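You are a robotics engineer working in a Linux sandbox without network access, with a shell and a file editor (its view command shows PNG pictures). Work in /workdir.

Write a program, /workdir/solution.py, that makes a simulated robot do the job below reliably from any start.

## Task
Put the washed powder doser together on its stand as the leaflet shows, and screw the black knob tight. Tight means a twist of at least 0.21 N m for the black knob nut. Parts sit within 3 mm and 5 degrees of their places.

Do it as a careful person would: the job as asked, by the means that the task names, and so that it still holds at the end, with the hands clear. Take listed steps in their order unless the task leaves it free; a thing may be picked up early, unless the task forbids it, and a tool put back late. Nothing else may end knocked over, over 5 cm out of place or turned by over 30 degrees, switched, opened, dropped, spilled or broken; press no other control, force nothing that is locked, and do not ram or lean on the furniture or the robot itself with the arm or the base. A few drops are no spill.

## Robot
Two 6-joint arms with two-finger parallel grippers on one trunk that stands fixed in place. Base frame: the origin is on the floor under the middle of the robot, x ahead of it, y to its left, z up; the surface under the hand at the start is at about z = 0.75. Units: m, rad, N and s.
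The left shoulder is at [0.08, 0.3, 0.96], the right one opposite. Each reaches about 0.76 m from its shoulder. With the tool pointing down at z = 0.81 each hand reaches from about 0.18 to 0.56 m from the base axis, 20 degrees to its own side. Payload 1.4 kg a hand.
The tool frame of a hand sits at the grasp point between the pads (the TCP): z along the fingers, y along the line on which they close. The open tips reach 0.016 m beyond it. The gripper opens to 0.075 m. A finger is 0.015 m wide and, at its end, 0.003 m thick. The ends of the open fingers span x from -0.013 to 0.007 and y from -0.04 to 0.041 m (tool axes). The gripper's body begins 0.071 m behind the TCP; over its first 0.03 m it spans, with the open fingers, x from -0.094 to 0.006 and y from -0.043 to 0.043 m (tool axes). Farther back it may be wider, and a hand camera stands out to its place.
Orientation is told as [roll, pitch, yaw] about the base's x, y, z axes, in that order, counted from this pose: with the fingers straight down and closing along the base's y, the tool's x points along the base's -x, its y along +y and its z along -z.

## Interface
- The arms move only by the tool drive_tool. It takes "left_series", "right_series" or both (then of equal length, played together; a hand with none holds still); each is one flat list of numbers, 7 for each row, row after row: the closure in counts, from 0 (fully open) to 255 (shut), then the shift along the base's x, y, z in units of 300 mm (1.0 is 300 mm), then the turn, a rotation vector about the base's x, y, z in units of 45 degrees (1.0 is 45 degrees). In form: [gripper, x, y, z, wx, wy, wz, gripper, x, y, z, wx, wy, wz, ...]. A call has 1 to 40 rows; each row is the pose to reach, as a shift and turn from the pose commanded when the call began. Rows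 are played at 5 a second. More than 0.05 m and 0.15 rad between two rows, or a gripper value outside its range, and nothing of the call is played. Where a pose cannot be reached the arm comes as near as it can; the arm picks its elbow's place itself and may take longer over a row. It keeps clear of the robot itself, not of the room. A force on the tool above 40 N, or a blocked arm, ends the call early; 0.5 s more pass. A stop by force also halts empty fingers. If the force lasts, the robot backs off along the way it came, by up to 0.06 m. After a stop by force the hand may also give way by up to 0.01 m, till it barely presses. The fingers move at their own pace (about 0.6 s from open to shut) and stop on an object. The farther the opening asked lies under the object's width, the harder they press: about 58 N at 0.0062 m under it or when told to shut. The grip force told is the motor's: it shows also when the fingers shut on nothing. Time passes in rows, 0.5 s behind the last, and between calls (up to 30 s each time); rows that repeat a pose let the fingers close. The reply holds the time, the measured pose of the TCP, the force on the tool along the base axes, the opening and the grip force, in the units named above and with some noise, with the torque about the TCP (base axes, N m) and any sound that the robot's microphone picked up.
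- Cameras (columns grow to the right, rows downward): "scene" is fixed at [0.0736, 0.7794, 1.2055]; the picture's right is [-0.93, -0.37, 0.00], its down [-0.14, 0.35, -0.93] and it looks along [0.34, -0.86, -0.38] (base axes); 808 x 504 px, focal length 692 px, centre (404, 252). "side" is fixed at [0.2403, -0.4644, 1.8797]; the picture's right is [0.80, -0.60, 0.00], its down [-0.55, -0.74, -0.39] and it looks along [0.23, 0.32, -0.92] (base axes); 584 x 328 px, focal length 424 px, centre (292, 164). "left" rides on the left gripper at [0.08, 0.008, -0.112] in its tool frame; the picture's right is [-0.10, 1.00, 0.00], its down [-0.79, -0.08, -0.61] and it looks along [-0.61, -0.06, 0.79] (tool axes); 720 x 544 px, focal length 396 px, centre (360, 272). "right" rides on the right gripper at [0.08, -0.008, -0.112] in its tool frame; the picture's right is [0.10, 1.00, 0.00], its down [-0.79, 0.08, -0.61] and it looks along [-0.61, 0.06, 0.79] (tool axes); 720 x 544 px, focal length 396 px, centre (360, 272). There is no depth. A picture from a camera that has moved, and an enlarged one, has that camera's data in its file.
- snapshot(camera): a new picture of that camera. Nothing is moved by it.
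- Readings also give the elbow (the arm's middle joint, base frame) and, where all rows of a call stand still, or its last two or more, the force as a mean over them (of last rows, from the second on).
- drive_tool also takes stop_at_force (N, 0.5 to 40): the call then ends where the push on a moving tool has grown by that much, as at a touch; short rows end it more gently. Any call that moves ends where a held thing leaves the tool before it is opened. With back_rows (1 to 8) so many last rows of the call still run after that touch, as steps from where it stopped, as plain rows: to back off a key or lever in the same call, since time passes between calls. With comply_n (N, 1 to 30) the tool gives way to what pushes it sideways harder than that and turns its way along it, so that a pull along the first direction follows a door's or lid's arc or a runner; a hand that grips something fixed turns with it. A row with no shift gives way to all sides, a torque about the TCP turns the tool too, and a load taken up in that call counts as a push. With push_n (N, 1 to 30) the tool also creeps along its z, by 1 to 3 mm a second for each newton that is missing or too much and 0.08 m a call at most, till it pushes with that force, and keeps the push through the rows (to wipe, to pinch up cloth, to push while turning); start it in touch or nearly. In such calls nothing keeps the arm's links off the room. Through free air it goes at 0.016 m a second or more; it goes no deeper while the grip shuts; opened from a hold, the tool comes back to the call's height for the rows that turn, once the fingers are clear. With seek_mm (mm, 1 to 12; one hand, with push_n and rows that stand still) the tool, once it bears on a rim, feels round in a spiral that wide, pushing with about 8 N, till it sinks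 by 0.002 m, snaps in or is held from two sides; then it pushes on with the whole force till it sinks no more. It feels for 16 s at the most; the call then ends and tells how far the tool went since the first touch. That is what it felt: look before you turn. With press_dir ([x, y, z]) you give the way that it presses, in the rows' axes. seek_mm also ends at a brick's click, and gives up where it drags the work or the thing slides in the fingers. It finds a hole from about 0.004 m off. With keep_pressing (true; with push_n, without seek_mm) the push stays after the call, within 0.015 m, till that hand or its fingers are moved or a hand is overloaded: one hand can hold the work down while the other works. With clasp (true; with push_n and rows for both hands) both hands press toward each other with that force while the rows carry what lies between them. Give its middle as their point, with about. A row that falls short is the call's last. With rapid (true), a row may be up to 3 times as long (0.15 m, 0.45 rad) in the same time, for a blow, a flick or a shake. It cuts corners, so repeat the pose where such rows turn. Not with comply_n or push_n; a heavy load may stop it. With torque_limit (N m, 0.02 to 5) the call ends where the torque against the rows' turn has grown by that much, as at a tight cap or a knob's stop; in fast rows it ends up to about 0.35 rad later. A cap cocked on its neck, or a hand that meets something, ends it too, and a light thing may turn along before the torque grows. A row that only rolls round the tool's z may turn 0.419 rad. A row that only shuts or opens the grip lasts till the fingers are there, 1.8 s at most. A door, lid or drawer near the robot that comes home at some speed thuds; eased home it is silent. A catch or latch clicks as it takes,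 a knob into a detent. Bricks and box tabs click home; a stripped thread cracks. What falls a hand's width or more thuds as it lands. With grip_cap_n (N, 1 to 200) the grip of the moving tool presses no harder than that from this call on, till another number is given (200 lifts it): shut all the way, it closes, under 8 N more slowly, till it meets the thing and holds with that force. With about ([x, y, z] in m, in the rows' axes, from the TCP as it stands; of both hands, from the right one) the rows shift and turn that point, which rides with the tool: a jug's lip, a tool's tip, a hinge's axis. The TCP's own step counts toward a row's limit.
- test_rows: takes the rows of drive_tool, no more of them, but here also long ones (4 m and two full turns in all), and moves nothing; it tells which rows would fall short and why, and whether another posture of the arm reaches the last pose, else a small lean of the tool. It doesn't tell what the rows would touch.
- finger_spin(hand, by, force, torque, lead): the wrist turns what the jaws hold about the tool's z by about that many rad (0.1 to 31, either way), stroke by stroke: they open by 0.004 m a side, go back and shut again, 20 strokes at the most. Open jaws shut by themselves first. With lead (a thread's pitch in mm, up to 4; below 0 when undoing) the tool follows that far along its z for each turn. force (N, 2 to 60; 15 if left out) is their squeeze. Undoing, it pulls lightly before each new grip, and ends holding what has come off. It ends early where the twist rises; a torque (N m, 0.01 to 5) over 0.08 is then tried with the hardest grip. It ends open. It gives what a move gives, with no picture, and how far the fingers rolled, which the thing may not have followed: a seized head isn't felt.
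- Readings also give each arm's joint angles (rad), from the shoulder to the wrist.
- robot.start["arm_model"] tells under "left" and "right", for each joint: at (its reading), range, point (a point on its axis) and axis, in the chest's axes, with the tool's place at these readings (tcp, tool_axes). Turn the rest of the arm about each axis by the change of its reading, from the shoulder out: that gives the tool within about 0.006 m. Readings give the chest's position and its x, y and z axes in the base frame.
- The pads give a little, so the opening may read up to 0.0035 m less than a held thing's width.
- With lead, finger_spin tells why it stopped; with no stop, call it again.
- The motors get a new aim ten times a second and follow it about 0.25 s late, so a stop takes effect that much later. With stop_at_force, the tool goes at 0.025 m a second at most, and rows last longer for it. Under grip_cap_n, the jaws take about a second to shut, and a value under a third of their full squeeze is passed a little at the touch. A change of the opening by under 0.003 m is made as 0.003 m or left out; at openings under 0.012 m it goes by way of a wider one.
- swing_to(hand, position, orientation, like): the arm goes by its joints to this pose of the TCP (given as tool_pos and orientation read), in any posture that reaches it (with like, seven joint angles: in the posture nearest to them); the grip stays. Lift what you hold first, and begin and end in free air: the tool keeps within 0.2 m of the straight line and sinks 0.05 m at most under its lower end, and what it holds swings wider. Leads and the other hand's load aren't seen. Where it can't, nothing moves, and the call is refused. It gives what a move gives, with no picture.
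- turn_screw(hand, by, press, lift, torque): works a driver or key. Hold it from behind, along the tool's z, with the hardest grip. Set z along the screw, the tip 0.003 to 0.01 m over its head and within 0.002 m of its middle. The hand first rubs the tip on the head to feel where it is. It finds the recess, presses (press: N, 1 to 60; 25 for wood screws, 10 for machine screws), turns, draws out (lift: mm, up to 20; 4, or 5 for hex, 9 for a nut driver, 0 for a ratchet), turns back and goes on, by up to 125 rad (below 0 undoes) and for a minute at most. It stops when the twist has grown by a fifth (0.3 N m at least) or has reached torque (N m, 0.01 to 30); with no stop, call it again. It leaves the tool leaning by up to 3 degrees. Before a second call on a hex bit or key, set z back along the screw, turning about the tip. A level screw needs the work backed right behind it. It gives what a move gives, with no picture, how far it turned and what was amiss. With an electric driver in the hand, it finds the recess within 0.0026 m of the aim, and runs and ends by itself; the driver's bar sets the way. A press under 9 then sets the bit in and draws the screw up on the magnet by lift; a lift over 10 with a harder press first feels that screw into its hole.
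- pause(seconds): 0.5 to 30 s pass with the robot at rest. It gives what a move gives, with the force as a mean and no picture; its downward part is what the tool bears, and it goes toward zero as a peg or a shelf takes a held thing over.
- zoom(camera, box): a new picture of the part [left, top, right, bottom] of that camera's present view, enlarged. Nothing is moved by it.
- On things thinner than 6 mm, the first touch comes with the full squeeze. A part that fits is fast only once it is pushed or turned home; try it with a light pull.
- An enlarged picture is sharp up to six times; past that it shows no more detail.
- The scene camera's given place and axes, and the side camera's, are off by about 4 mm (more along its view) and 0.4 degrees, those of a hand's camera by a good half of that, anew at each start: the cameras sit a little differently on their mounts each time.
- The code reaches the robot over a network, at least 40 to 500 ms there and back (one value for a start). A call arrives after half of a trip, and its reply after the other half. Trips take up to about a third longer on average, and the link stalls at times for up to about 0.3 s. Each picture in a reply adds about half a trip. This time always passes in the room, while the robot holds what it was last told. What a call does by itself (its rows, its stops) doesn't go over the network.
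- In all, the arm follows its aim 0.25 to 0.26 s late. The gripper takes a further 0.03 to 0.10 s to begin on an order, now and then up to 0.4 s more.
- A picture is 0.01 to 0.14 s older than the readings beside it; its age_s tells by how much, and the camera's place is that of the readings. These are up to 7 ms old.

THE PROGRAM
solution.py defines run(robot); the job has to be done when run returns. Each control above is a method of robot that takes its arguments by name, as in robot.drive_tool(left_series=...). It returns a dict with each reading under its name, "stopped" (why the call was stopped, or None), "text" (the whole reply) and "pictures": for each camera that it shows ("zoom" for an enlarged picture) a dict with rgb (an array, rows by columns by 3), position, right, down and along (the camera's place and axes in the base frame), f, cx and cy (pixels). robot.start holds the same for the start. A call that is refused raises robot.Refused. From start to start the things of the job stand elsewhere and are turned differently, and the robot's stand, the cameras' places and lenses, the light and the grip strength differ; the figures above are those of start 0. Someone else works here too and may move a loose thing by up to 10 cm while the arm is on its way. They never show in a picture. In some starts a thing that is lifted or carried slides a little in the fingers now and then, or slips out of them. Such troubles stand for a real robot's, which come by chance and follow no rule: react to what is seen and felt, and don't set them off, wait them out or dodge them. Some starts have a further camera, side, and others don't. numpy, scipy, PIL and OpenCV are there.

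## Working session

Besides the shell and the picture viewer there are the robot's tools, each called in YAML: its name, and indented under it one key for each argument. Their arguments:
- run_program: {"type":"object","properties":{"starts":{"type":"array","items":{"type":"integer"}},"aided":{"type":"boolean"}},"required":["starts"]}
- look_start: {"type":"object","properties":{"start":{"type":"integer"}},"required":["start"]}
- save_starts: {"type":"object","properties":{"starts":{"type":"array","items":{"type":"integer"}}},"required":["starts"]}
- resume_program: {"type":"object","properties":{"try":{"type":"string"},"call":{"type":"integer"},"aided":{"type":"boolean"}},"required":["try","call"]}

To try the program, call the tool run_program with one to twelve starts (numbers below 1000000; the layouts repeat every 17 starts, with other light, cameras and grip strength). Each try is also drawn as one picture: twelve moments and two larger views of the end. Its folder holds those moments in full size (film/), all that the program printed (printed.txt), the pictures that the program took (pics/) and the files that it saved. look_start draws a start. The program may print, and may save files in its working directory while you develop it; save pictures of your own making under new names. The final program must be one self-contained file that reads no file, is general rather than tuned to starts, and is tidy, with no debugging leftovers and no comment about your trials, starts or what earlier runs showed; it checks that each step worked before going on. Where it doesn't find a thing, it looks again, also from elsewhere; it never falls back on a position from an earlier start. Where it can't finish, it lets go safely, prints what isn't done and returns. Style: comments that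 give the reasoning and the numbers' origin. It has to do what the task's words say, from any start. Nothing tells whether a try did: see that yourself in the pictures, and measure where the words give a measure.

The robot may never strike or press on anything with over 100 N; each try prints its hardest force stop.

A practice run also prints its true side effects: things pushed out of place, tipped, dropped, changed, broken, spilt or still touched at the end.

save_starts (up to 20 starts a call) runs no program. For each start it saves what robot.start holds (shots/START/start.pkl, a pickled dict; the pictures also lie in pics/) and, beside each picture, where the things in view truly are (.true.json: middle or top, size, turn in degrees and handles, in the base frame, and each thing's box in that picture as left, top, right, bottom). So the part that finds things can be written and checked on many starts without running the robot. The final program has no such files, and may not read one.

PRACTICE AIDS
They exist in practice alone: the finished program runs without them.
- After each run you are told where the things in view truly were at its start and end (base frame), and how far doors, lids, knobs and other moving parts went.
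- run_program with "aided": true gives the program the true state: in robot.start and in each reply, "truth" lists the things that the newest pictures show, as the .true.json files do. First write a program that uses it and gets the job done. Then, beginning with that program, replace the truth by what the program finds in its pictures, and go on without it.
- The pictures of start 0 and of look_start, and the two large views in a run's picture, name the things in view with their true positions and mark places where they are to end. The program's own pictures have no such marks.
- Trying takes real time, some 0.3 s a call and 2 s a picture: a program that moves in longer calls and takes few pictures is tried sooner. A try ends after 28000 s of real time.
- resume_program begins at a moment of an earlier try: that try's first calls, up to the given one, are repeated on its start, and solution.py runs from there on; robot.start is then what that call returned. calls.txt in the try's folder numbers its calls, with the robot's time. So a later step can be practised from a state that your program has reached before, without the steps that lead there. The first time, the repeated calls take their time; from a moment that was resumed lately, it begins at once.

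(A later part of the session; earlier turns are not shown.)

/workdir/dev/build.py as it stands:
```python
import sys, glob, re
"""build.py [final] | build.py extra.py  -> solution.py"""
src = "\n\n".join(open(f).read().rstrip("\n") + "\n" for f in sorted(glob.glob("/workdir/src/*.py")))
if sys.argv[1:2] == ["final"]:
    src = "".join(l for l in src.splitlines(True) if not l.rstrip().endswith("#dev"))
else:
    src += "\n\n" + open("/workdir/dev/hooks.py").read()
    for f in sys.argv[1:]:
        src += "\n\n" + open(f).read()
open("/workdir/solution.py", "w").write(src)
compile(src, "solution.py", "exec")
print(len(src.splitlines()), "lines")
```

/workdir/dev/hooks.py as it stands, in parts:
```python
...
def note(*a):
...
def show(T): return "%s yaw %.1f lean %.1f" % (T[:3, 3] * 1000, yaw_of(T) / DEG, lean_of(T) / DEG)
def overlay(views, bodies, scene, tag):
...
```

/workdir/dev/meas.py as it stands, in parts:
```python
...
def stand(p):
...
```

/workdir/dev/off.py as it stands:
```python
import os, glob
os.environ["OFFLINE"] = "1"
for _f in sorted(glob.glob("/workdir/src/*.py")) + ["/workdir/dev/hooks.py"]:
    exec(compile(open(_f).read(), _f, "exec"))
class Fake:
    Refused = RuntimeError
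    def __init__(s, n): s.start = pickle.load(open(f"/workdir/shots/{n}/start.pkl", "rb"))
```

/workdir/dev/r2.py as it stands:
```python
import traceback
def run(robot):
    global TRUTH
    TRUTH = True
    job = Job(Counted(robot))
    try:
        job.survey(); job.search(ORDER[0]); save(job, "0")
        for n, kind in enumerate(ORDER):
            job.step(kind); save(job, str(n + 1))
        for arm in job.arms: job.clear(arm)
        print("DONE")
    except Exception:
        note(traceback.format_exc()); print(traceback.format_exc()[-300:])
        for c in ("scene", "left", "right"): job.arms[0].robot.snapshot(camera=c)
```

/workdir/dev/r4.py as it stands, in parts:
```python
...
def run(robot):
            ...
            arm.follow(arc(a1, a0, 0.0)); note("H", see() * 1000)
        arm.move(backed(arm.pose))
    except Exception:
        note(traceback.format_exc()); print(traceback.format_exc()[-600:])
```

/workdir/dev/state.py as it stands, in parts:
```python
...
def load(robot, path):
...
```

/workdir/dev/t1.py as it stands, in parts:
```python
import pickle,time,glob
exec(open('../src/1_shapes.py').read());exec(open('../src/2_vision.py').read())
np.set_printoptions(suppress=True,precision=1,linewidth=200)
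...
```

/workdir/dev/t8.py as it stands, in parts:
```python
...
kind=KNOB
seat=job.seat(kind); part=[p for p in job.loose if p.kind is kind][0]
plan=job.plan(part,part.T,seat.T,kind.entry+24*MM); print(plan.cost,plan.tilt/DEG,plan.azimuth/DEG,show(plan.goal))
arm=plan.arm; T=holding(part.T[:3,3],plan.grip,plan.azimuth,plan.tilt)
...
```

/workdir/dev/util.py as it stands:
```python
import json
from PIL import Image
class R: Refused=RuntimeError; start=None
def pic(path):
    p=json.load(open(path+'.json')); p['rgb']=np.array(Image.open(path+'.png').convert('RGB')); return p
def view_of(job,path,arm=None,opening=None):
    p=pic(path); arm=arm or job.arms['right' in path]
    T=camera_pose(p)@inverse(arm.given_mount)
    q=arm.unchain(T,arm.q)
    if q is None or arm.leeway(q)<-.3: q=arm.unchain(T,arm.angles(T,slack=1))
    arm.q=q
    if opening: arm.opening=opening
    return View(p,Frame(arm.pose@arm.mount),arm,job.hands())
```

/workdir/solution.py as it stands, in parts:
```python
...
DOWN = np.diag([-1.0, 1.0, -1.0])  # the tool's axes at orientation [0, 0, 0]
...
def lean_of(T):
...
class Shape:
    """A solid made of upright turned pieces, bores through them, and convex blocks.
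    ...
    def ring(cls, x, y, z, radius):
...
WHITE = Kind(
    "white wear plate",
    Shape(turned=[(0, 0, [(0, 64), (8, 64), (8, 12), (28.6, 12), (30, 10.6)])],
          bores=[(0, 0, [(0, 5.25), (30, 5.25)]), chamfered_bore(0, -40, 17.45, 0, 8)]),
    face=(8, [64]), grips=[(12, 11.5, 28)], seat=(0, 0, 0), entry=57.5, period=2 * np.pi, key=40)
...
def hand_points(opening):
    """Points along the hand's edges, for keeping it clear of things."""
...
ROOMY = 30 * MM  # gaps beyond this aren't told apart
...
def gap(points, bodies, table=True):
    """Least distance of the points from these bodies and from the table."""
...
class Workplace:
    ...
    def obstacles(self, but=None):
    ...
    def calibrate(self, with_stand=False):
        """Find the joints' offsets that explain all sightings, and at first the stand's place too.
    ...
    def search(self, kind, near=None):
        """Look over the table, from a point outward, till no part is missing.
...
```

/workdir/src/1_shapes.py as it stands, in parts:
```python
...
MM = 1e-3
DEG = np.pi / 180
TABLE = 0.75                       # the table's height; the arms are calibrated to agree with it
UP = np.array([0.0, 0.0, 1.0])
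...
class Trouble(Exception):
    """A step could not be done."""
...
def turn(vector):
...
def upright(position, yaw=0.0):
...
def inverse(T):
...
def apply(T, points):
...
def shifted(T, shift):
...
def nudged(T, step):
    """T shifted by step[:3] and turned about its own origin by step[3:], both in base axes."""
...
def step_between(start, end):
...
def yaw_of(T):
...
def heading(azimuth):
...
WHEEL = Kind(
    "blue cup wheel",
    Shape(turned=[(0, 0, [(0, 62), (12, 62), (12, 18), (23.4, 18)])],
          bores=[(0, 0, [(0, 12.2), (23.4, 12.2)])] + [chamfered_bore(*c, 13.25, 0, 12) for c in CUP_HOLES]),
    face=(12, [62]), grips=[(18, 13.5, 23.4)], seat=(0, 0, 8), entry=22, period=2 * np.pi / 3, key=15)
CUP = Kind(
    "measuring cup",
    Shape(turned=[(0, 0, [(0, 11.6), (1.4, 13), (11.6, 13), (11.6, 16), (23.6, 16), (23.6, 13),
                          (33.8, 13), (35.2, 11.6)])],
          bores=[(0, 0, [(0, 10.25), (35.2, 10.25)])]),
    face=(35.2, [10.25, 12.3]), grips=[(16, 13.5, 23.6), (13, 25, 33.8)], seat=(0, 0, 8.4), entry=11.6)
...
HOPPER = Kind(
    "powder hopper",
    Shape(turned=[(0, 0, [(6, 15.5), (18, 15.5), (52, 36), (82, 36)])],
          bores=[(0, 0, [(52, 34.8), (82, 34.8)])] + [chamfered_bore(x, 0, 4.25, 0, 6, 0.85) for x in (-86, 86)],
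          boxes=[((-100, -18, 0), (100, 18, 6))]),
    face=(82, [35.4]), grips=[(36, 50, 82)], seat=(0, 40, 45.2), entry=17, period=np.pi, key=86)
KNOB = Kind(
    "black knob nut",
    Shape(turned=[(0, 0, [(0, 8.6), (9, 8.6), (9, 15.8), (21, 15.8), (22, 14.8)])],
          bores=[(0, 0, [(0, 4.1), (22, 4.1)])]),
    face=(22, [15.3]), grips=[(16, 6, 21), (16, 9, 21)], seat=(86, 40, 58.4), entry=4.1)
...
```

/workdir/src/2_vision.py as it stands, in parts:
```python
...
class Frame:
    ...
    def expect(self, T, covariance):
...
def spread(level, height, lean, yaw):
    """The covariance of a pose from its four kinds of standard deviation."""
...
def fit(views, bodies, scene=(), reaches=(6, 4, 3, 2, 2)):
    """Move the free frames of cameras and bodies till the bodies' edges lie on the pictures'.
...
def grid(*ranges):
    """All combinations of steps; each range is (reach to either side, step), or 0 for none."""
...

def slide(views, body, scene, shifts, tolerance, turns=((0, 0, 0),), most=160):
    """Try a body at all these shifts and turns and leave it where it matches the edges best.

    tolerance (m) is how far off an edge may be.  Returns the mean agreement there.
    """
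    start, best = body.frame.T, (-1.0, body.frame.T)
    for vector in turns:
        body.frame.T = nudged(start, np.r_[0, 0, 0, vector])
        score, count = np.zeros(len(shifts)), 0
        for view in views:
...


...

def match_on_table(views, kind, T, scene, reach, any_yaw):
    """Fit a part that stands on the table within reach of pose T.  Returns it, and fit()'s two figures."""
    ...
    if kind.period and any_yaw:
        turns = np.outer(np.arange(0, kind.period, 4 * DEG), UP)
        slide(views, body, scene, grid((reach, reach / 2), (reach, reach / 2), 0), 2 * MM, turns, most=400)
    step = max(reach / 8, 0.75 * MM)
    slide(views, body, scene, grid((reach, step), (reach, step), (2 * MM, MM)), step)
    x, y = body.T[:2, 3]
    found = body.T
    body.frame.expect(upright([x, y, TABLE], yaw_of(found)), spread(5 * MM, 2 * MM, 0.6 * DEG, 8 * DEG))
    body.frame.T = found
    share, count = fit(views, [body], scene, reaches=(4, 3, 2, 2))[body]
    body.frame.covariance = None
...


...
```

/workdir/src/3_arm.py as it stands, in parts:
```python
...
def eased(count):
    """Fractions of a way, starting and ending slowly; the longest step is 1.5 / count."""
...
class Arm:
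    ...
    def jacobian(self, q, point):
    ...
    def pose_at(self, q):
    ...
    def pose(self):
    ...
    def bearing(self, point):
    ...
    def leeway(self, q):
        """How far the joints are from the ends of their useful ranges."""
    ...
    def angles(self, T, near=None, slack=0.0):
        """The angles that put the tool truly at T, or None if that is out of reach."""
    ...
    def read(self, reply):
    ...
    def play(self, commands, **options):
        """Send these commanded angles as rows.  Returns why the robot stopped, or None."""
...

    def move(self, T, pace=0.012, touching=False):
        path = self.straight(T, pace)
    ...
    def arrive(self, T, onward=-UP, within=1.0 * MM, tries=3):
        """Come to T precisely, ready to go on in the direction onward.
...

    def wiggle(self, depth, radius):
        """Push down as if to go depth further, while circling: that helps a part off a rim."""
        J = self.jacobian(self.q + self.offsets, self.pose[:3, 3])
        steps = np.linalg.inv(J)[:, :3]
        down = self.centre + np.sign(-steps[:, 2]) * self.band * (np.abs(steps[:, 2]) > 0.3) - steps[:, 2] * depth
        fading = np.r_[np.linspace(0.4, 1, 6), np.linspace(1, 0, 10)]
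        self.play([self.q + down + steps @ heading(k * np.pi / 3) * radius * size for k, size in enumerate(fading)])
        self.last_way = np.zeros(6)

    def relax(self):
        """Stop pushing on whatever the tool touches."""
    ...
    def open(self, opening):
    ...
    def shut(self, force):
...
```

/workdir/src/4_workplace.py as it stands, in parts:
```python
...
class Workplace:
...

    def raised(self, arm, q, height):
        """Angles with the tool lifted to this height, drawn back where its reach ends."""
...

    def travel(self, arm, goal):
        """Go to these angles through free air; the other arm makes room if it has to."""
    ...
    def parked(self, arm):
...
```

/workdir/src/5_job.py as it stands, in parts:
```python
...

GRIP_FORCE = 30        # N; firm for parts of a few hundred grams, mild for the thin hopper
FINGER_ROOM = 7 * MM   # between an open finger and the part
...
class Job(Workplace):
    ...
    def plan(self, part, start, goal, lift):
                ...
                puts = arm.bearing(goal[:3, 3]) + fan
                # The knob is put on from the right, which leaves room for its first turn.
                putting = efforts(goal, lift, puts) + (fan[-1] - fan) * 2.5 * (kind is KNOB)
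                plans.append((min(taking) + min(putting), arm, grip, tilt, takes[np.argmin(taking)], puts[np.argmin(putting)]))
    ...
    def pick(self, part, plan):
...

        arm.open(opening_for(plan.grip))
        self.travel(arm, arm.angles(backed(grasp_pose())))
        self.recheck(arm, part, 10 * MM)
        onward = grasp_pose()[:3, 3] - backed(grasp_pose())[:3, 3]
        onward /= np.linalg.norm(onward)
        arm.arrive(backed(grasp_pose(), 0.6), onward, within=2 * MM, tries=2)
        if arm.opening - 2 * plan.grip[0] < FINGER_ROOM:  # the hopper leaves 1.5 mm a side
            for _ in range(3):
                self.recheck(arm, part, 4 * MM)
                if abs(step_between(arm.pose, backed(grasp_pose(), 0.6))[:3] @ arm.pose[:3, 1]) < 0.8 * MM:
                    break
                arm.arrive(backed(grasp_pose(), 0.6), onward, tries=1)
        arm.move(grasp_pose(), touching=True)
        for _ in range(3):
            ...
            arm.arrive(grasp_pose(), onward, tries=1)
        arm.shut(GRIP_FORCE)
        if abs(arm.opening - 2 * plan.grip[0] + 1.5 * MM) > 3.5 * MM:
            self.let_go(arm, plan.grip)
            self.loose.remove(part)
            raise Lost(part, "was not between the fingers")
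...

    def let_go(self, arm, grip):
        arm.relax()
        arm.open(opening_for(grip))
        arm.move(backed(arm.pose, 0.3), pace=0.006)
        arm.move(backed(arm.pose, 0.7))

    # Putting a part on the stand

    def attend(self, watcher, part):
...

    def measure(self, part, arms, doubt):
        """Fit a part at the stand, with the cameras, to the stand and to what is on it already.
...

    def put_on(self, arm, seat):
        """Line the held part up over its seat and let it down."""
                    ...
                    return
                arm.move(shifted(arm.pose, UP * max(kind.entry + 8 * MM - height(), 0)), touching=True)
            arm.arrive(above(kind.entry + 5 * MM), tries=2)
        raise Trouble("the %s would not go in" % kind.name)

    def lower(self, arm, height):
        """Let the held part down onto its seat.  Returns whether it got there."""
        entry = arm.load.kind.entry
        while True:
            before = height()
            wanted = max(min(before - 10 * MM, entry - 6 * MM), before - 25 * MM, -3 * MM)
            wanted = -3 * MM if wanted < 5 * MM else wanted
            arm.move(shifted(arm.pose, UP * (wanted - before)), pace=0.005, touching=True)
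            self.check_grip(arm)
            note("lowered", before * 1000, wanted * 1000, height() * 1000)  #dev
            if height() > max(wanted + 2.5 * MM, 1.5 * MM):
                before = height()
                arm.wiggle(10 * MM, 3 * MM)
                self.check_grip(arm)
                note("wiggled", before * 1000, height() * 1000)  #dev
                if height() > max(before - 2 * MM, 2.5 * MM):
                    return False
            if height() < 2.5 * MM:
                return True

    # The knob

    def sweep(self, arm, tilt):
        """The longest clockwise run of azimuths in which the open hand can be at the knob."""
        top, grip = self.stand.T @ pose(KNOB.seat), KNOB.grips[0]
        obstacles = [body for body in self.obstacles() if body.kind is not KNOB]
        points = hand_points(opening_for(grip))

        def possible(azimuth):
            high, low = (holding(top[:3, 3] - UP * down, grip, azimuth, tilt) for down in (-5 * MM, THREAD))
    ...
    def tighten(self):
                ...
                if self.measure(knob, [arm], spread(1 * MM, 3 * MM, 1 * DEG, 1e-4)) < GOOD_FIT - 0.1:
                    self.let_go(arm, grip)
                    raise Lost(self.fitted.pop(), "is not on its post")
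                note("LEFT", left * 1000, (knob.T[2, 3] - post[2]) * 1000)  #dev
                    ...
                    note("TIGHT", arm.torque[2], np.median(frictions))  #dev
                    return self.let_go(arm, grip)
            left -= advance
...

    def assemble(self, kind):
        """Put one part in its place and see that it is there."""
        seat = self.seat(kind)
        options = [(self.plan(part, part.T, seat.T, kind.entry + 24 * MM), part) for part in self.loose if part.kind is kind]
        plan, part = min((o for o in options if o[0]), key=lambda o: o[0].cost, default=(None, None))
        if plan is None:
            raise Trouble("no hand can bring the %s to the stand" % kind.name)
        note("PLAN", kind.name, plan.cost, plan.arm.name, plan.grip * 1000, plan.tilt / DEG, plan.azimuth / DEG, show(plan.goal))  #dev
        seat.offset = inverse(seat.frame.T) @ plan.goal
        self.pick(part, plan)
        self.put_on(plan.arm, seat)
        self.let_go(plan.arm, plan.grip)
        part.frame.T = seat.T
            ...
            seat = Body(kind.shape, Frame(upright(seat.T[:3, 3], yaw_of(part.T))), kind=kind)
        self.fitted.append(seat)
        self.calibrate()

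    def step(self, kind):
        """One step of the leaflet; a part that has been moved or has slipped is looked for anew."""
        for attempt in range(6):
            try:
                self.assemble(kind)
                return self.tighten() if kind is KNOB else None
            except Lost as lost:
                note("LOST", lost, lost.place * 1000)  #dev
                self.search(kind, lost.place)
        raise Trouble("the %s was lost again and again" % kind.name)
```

```bash
cd /workdir; python3 - <<'EOF'
import re
def sub(path, old, new, n=1):
    s=open(path).read(); assert s.count(old)>=1, (path, old); open(path,'w').write(s.replace(old,new) if n==0 else s.replace(old,new,n))
V='src/2_vision.py'; W='src/4_workplace.py'; J='src/5_job.py'; A='src/3_arm.py'
sub(V,'''def slide(views, body, scene, shifts, tolerance, turns=((0, 0, 0),), most=160):
    """Try a body at all these shifts and turns and leave it where it matches the edges best.

    tolerance (m) is how far off an edge may be.  Returns the mean agreement there.
    """
    start, best = body.frame.T, (-1.0, body.frame.T)
    for vector in turns:
        body.frame.T = nudged(start, np.r_[0, 0, 0, vector])
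        score''','''def slide(views, body, scene, shifts, tolerance, poses=None, most=160):
    """Try a body at all these shifts (of these poses) and leave it where it matches the edges best.

    tolerance (m) is how far off an edge may be.  Returns the mean agreement there.
    """
    best = -1.0, body.frame.T
    for body.frame.T in poses or [body.frame.T]:
        score''')
sub(V,'''        turns = np.outer(np.arange(0, kind.period, 4 * DEG), UP)
        slide(views, body, scene, grid((reach, reach / 2), (reach, reach / 2), 0), 2 * MM, turns, most=400)
    step = max(reach / 8, 0.75 * MM)
    slide(views, body, scene, grid((reach, step), (reach, step), (2 * MM, MM)), step)
    x, y = body.T[:2, 3]
    found = body.T
    body.frame.expect(upright([x, y, TABLE], yaw_of(found)), spread(5 * MM, 2 * MM, 0.6 * DEG, 8 * DEG))
    body.frame.T = found
    share, count = fit(views, [body], scene, reaches=(4, 3, 2, 2))[body]''','''        turned = [upright(T[:3, 3], yaw) for yaw in np.arange(0, kind.period, 4 * DEG)]
        slide(views, body, scene, grid((reach, reach / 2), (reach, reach / 2), 0), 2 * MM, turned, most=400)
    # The arms sag differently from posture to posture, so even the table's height is in doubt.
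    step = max(reach / 7, MM)
    slide(views, body, scene, grid((reach, step), (reach, step), (0.8 * reach, step)), 0.8 * step)
    found = body.T
    body.frame.expect(upright([*found[:2, 3], TABLE], yaw_of(found)), spread(5 * MM, 3 * MM, 0.8 * DEG, 8 * DEG))
    body.frame.T = found
    share, count = fit(views, [body], scene, reaches=(6, 4, 3, 2, 2) if reach > 5 * MM else (4, 3, 2, 2))[body]''')
sub(V,'''def match_on_table(views''','''def match_on_table(views''')
s=open(W).read()
a=s.index('    def raised(self'); b=s.index('    def travel(self')
s=s[:a]+'''    def rise(self, arm, q, height, back):
        """Angles along a straight lift of the tool to this height, drawn back at least so far."""
        T = arm.pose_at(q)
        for back in np.arange(back, 0.16, 0.02):
            way = UP * max(height - T[2, 3], 0) - back * heading(arm.bearing(T[:3, 3]))
            path = [q]
            for fraction in eased(2 + int(np.linalg.norm(way) / 0.022)):
                if path[-1] is not None:
                    path.append(arm.angles(shifted(T, fraction * way), path[-1], slack=0.045))
            if path[-1] is not None and arm.leeway(path[-1]) > 0:
                return path
        return [q]

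    def ways(self, arm, goal):
        """Paths of angles to the goal: the direct one, then higher and higher ones."""
        yield arm.between(arm.q, goal)
        for height, back in itertools.product(TABLE + np.array([0.1, 0.18, 0.24, 0.3]), (0, 0.06)):
            up, down = self.rise(arm, arm.q, height, back), self.rise(arm, goal, height, back)[::-1]
            for first, last in ((up, [goal]), ([arm.q], down), (up, down)):
                yield first[1:] + arm.between(first[-1], last[0]) + last[1:]
        yield up[1:] + arm.between(up[-1], self.parked(arm)) + arm.between(self.parked(arm), down[0]) + down[1:]

    def route(self, arm, goal):
        """The first of the ways to the goal that keeps 15 mm clear, or else 7 mm; or None."""
        at_ends = min(self.room(arm, q, arm.opening) for q in (arm.q, goal))
        for need in (min(15 * MM, at_ends - 2 * MM), min(7 * MM, at_ends - 4 * MM)):
            for path in self.ways(arm, goal):
                middle = len(path) // 2
                if all(self.room(arm, q, arm.opening) > need for q in path[middle:] + path[:middle]):
                    return path
        return None

'''+s[b:]
open(W,'w').write(s)
sub(A,'''    def move(self, T''','''    def between(self, start, end):
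        """Angles from start to end, all joints together, in rows of about 0.03 m or 0.1 rad."""
        step = step_between(self.pose_at(start), self.pose_at(end))
        length = max(np.linalg.norm(step[:3]), 0.3 * np.linalg.norm(step[3:]), 0.2 * np.abs(end - start).max())
        return list(start + np.outer(eased(2 + int(length / 0.022)), end - start)) if length > MM else []

    def move(self, T''')
s=open(A).read()
a=s.index('    def wiggle(self'); b=s.index('    def relax(self')
s=s[:a]+'''    def wiggle(self, depth, radius):
        """Push down as if to go depth further (0.35 N a mm), while circling to break the friction."""
        steps = np.linalg.inv(self.jacobian(self.q + self.offsets, self.pose[:3, 3]))[:, :3]
        down = self.centre - np.sign(steps[:, 2]) * self.band * (np.abs(steps[:, 2]) > 0.3)
        sizes = np.r_[np.linspace(0.4, 1, 6), np.linspace(1, 0, 10)]
        self.play([self.q + down + steps @ (heading(k * np.pi / 3) * radius * size - UP * depth * min(1, 0.4 + k / 10))
                   for k, size in enumerate(sizes)])
        self.last_way = np.zeros(6)

'''+s[b:]
open(A,'w').write(s)

s=open(J).read()
a=s.index('        arm.open(opening_for(plan.grip))\n        self.travel(arm, arm.angles(backed(grasp_pose())))'); b=s.index('        arm.move(grasp_pose(), touching=True)')
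s=s[:a]+'''        arm.open(opening_for(plan.grip))
        self.travel(arm, arm.angles(backed(grasp_pose()), slack=0.045))
        self.recheck(arm, part, 12 * MM)
        onward = grasp_pose()[:3, 3] - backed(grasp_pose())[:3, 3]
        onward /= np.linalg.norm(onward)
        aside = max(0.8 * MM, (arm.opening - 2 * plan.grip[0]) / 4)  # the hopper leaves 1.5 mm a side
        for _ in range(4):
            arm.arrive(backed(grasp_pose(), 0.6), onward, within=aside, tries=1)
            self.recheck(arm, part, 5 * MM)
            if abs(step_between(arm.pose, backed(grasp_pose(), 0.6))[:3] @ arm.pose[:3, 1]) < aside:
                break
'''+s[b:]
a=s.index('    def measure(self'); b=s.index('    def put_on(self')
s=s[:a]+'''    def measure(self, part, arms, doubt, otherwise=()):
        """Fit a part at the stand, with the cameras, to the stand and to what is on it already.

        doubt is the covariance of its present pose; if it isn't there, it is looked for round the
        poses in otherwise.  Returns the share of its edges found.
        """
        middle = (apply(self.stand.T, [0, 0, 0.015]) + part.middle) / 2
        views = [self.look(arm) if arm.load else self.look(arm, middle, 0.27) for arm in arms]
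        built, scene = [body for body in self.built() if body is not part], self.scene() + [part]
        for view in views:
            before = view.frame.T
            view.frame.expect(before, spread(2 * MM, 2 * MM, 0.3 * DEG, 0.3 * DEG))
            fit([view], built, scene, reaches=(10, 7, 5))
            for hand in view.hands:  # they are known relative to the camera, not to the stand
                hand.frame.T = view.frame.T @ inverse(before) @ hand.T
        for wheel in built:
            if wheel.kind is WHEEL:  # nothing keeps it from turning
                wheel.frame.expect(wheel.T, spread(1e-6, 1e-6, 1e-6, 1 * DEG))
        expected = part.T  #dev

        def settle():
            slide(views, part, scene, grid(*[(6 * MM, MM)] * 3), 0.7 * MM)
            part.frame.expect(part.T, doubt)
            return fit(views, [part, *built], scene, reaches=(5, 4, 3, 2, 2, 2))

        shares = settle()
        if shares[part][0] < GOOD_FIT + 0.1 and otherwise:
            first, found = shares, part.T
            slide(views, part, scene, grid(*[(14 * MM, 2 * MM)] * 3), 1.5 * MM, otherwise)
            shares = settle()
            note("wide", first[part][0], shares[part][0], show(part.T))  #dev
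            if shares[part][0] < first[part][0]:
                shares, part.frame.T = first, found
        for body in [part, *built]:
            body.frame.covariance = None
        note("measure", part.kind.name, show(inverse(self.stand.T) @ part.T), "sd", np.sqrt(np.diag(part.frame.posterior)) * 1000,  #dev
             "moved", step_between(expected, part.T) * 1000, [(round(float(s), 2), int(n)) for s, n in shares.values()], [step_between(v.frame.prior, v.frame.T) * 1000 for v in views])  #dev
        overlay(views, [part, *built], scene, "measure")  #dev
        if shares[self.stand][0] > GOOD_FIT:
            for view in views:
                self.sight(view)
        return shares[part][0]

    def watch(self, arm):
        """Find by both cameras where the held part is, and so how it sits in the fingers.

        Between two flat pads it can slide, and swivel about the line on which they close.
        """
        self.check_grip(arm)
        part, pads = arm.load, pose([0, 0, 10 * MM])
        part.frame.T = arm.pose @ arm.grasp
        swivelled = [arm.pose @ pads @ pose(R=turn([0, angle, 0])) @ inverse(pads) @ arm.grasp
                     for angle in np.arange(-35, 36, 5) * DEG]
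        doubt = spread(3 * MM, 3 * MM, 3 * DEG, 3 * DEG if part.kind.period else 1e-4)
        if self.measure(part, self.arms, doubt, swivelled) < GOOD_FIT - 0.1:
            raise Trouble("the %s can't be made out in the fingers" % part.kind.name)
        arm.grasp = inverse(arm.pose) @ part.T

'''+s[b:]
a=s.index('    def lower(self'); b=s.index('    # The knob\n')
s=s[:a]+'''    def lower(self, arm, height):
        """Let the held part down onto its seat.  Returns whether it got there.

        On a rim a hard push would only swivel it in the fingers.  Once it has entered, it may
        take 8 N to overcome the friction of the fit.
        """
        entry = arm.load.kind.entry
        wanted = entry - 5.5 * MM
        while True:
            before = height()  #dev
            arm.move(shifted(arm.pose, UP * (wanted - height())), pace=0.005, touching=True)
            self.check_grip(arm)
            note("lowered", before * 1000, wanted * 1000, height() * 1000)  #dev
            stalled_at = height()
            for depth in (7 * MM, 14 * MM, 24 * MM):
                if height() < max(wanted + 2.5 * MM, stalled_at - 3 * MM, 1.5 * MM):
                    break
                if depth > 7 * MM and height() > entry - 1.5 * MM:
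                    return False
                arm.wiggle(depth, 4 * MM)
                self.check_grip(arm)
                note("wiggled", depth * 1000, stalled_at * 1000, height() * 1000)  #dev
            if height() < 2 * MM:
                return True
            if height() > max(wanted + 2.5 * MM, stalled_at - 3 * MM) or wanted < 0:
                return False
            wanted = height() - 12 * MM if height() > 17 * MM else -3 * MM

'''+s[b:]
s=s.replace("self.recheck(arm, part, 4 * MM)","self.recheck(arm, part, 5 * MM)")
s=s.replace('''GRIP_FORCE = 30        # N; firm for parts of a few hundred grams, mild for the thin hopper''','''GRIP_FORCE = 30        # N; mild enough for the thin hopper; the solid parts get half as much again''')
s=s.replace("        arm.shut(GRIP_FORCE)\n        if abs","        arm.shut(GRIP_FORCE * (1 if part.kind in (HOPPER, KNOB) else 1.5))\n        if abs")
open(J,'w').write(s)
EOF
cd dev; sed -i '/^for h in/,$d' t8.py; echo 't=time.time(); p=job.route(arm,goal); print(len(p),time.time()-t,np.array([job.room(arm,q,arm.opening) for q in p])*1000)' >> t8.py; python3 t8.py
cat > t10.py <<'EOF'
exec(open('off.py').read()); exec(open('state.py').read()); exec(open('util.py').read())
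for s,n in ((2,114),(2,140),(3,None)):
    job=load(R,f'/workdir/runs/013_start{s}/state_2.pkl')
    if n is None: path=sorted(glob.glob('/workdir/runs/013_start3/pics/*_right.png'))[-3][:-4]
    else: path=f'/workdir/runs/013_start{s}/pics/{n}_right'
    v=view_of(job,path,opening=.05)
    part=[p for p in job.loose if p.kind is WHEEL][0]
    t=time.time(); b,sh,c=match_on_table([v],WHEEL,part.T,[],.012,False); print(show(b.T),sh,c,time.time()-t)
EOF
python3 t10.py
```

```text
6.105081865777143 55.0 40.00412097630613 [667.5 -23.6 893.4] yaw -15.5 lean 0.0
[ 0.4  1.0  0.8  0.4  1.6 -0.0] 0.2873929667297376 0.02200357102597528 0.018410030432325863
True
21 0.07047891616821289 [16.4 22.5 30.0 30.0 30.0 30.0 30.0 30.0 30.0 30.0 30.0 30.0 30.0 30.0 30.0 30.0 30.0 30.0 28.2 22.0 22.0]
[525.2 130.0 754.9] yaw 21.0 lean 0.8 0.9389070129286338 541.695098462053 0.08310794830322266
[525.5 129.4 755.1] yaw 20.8 lean 0.7 0.93998167618223 539.9075665324749 0.06619691848754883
[458.1 239.1 755.3] yaw 43.0 lean 0.9 0.9327807425050941 617.2609484578203 0.07083916664123535
```

```bash
cd /workdir/dev; ls ../runs/013_start7/pics/*.png | tail -7; cat > t11.py <<'EOF'
exec(open('off.py').read()); exec(open('state.py').read()); exec(open('util.py').read())
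job=load(R,'/workdir/runs/013_start7/state_4.pkl')
P=sorted(p[:-4] for p in glob.glob('/workdir/runs/013_start7/pics/*.png'))[-5:-3]; print(P)
L,Rr=job.arms
L.opening=.025
vl=view_of(job,P[0],L); vr=view_of(job,P[1],Rr); vl=view_of(job,P[0],L)
part=[p for p in job.loose if p.kind is CUP][0]; job.loose.remove(part)
part.frame.T=job.stand.T@pose([.0346,.021,.0288]); L.load=part; L.grasp=inverse(L.pose)@part.T; L.width=.025
job.look=lambda arm,*a: vl if arm is L else vr
t=time.time(); job.watch(L); print(time.time()-t)
EOF
python3 t11.py | cut -c1-250; ls -t ov_* | head -1
```

```text
../runs/013_start7/pics/228_left.png
../runs/013_start7/pics/229_zoom.png
../runs/013_start7/pics/236_left.png
../runs/013_start7/pics/237_zoom.png
../runs/013_start7/pics/238_scene.png
../runs/013_start7/pics/239_left.png
../runs/013_start7/pics/240_right.png
['/workdir/runs/013_start7/pics/236_left', '/workdir/runs/013_start7/pics/237_zoom']
[179 1s] wide 0.37 0.86 [624.5  44.0 865.2] yaw -75.4 lean 15.0
[179 1s] measure measuring cup [26.7 15.2 30.2] yaw -0.8 lean 15.0 sd [0.1 0.1 0.0 3.6 4.3 0.1] moved [ -7.7   6.1   1.4 176.5 192.8   1.6] [(0.86, 267), (0.67, 964), (0.74, 7), (0.73, 281), (0.77, 978), (0.7, 304)] [array([-0.8,  1.5, -0.4, -1.7,  1
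1.334657907485962
ov_179_measure.jpg
```

```bash
cd /workdir; rm -f dev/ov_*; python3 - <<'EOF'
def sub(path, old, new):
    s=open(path).read(); assert s.count(old)==1, (path, old, s.count(old)); open(path,'w').write(s.replace(old,new))
J='src/5_job.py'
sub(J,'''    # Putting a part on the stand
''','''    def free_places(self, part):
        """Places on the table with room for a part and a hand, those in easy reach of both hands first."""
        places = grid((0.1, 0.033), (0.45, 0.033), 0) + [0.46, 0, TABLE]
        around = Shape.ring(0, 0, 10 * MM, np.linalg.norm(part.shape.points[:, :2], axis=1).max())[0][::20]
        for place in places[np.argsort(np.linalg.norm(places - [0.46, 0, TABLE], axis=1))]:
            if gap(np.vstack([place + UP * 10 * MM, place + around]), self.obstacles(but=part), table=False) >= ROOMY:
                yield place

    def set_down(self, arm, goal):
        """Stand the held part on the table at this pose.  Returns whether the hand could get there."""
        part, T = arm.load, goal @ inverse(arm.grasp)
        opening = opening_for([arm.opening / 2])
        if any(arm.angles(at) is None or gap(apply(at, hand_points(opening)), self.obstacles()) < 4 * MM
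               for at in (T, shifted(T, UP * 30 * MM), backed(T))):
            return False
        self.travel(arm, arm.angles(shifted(T, UP * 30 * MM)))
        self.check_grip(arm)
        arm.move(shifted(T, -UP * 7 * MM), pace=0.006, touching=True)  # the table's height is good to 5 mm
        self.let_go(arm)
        part.frame.T = goal
        self.loose.append(part)
        return True

    def put_away(self, arm):
        """Stand the held part on any free place of the table."""
        arm.move(shifted(arm.pose, UP * 10 * MM), touching=True)
        azimuth, yaw = yaw_of(arm.pose @ inverse(pose(R=DOWN))), yaw_of(arm.pose @ arm.grasp)
        for place, turned in itertools.product(list(self.free_places(arm.load)), np.array([0, -30, 30]) * DEG):
            if self.set_down(arm, upright(place, yaw + arm.bearing(place) + turned - azimuth)):
                return
        raise Trouble("there is no place to put the %s down" % arm.load.kind.name)

    # Putting a part on the stand
''')
sub(J,'''    def let_go(self, arm, grip):
        arm.relax()
        arm.open(opening_for(grip))
''','''    def let_go(self, arm):
        arm.relax()
        arm.open(opening_for([arm.opening / 2 + MM]))
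''')
s=open(J).read()
s=s.replace("self.let_go(arm, plan.grip)\n            self.loose.remove","arm.open(opening_for(plan.grip))\n            arm.move(backed(arm.pose))\n            self.loose.remove").replace("self.let_go(plan.arm, plan.grip)","self.let_go(plan.arm)")
s=s.replace("                    self.let_go(arm, grip)\n                    raise Lost","                    arm.move(backed(arm.pose))\n                    raise Lost").replace("return self.let_go(arm, grip)","return self.let_go(arm)").replace("        self.let_go(arm, grip)\n        raise Trouble(\"the knob","        arm.move(backed(arm.pose))\n        raise Trouble(\"the knob")
open(J,'w').write(s)
sub(J,'''                arm.move(shifted(arm.pose, UP * max(kind.entry + 8 * MM - height(), 0)), touching=True)
            arm.arrive(above(kind.entry + 5 * MM), tries=2)
''','''                arm.move(shifted(arm.pose, UP * max(kind.entry + 8 * MM - height(), 0)), touching=True)
                self.watch(arm)
            if np.linalg.norm(miss[:2]) > 6 * MM or lean_of(part.T) > 4 * DEG:  # it has shifted in the fingers
                if any(arm.angles(above(up), arm.q, slack=0.03) is None for up in (0, kind.entry + 15 * MM)) or gap(
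                        apply(above(8 * MM), hand_points(round(arm.opening, 3))), self.obstacles()) < 0:
                    raise Trouble("the %s sits too crooked in the fingers" % kind.name)
                arm.move(shifted(arm.pose, UP * 10 * MM))
                arm.move(above(kind.entry + 15 * MM))
            arm.arrive(above(kind.entry + 5 * MM), tries=2)
''')
sub(J,'''        if plan is None:
            raise Trouble("no hand can bring the %s to the stand" % kind.name)
''','''        if plan is None:
            self.rearrange(options[0][1], seat)
            return False
''')
sub(J,'''        self.fitted.append(seat)
        self.calibrate()
''','''        self.fitted.append(seat)
        self.calibrate()
        return True
''')
sub(J,'''    def assemble(self, kind):
        """Put one part in its place and see that it is there."""
''','''    def rearrange(self, part, seat):
        """Move a part that can't go to its seat in one grasp to a place from where it can."""
        kind = part.kind
        for place in list(self.free_places(part))[:24:4]:
            for yaw in np.arange(0, kind.period or DEG, 30 * DEG):
                if self.plan(part, upright(place, yaw), seat.T, kind.entry + 24 * MM):
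                    plan = self.plan(part, part.T, upright(place, yaw), 0.04)
                    if plan:
                        self.pick(part, plan)
                        return self.set_down(plan.arm, plan.goal) or self.put_away(plan.arm)
        raise Trouble("no hand can bring the %s to the stand" % kind.name)

    def assemble(self, kind):
        """Put one part in its place and see that it is there.  False if it took a step on the way."""
''')
s=open(J).read()
a=s.index('    def step(self')
s=s[:a]+'''    def step(self, kind):
        """One step of the leaflet.  A part that has been moved or has slipped is looked for anew;
        one that won't go on is put down and taken afresh."""
        for attempt in range(8):
            try:
                try:
                    if self.assemble(kind):
                        return self.tighten() if kind is KNOB else None
                except Trouble as trouble:
                    note("TROUBLE", trouble)  #dev
                    holders = [arm for arm in self.arms if arm.load]
                    if not holders:
                        raise
                    self.put_away(holders[0])
            except Lost as lost:
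                note("LOST", lost, lost.place * 1000)  #dev
                self.search(kind, lost.place)
        raise Trouble("the %s could not be put on in eight tries" % kind.name)
'''
open(J,'w').write(s)
EOF
python3 dev/build.py dev/state.py dev/r2.py; python3 -c "
import ast;ast.parse(open('/workdir/solution.py').read())"; cd dev; cat > t12.py <<'EOF'
exec(open('off.py').read()); exec(open('state.py').read()); exec(open('util.py').read())
job=load(R,'/workdir/runs/013_start4/state_1.pkl')
part=[p for p in job.loose if p.kind is WHITE][0]; seat=job.seat(WHITE)
t=time.time(); print(np.array(list(job.free_places(part))[:24:4])*1000,time.time()-t)
job.pick=lambda part,plan: print('pick',plan.cost,plan.arm.name,plan.tilt/DEG,plan.azimuth/DEG,show(plan.goal))
job.set_down=lambda a,g: True
for d in range(0,360,45):
    part.frame.T=upright(part.T[:3,3],yaw_of(seat.T)+d*DEG); t=time.time()
    p=job.plan(part,part.T,seat.T,.08); print(d,p and p.cost,time.time()-t)
    if not p:
        try: job.rearrange(part,seat)
        except Trouble as e: print(e)
        print(time.time()-t)
EOF
python3 t12.py
```

```text
1809 lines
[[ 361.0 -231.0  750.0]
 [ 361.0 -297.0  750.0]
 [ 361.0 -363.0  750.0]
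 [ 427.0 -429.0  750.0]
 [ 427.0 -462.0  750.0]] 0.033188819885253906
0 0.7240319178653603 0.8003025054931641
45 0.7594979463298195 0.8038976192474365
90 1.5448961097272682 0.7253122329711914
135 3.549566444788053 0.6354725360870361
180 None 0.6341872215270996
pick 1.014748220784322 left 35.0 38.95685355236254 [ 361.0 -231.0  750.0] yaw 0.0 lean 0.0
2.203645944595337
225 None 0.6311190128326416
pick 2.122289750866992 left 45.0 50.95685355236254 [ 361.0 -231.0  750.0] yaw 0.0 lean 0.0
2.1425857543945312
270 2.884789518518643 0.6338167190551758
315 1.5094300812628085 0.6988701820373535
```

```bash
cd /workdir; sed -i 's/self.obstacles(but=part), table=False) >= ROOMY:/self.obstacles(but=part), table=False) > 18 * MM:/' src/5_job.py; python3 dev/build.py dev/state.py dev/r2.py
```

```text
1809 lines
```

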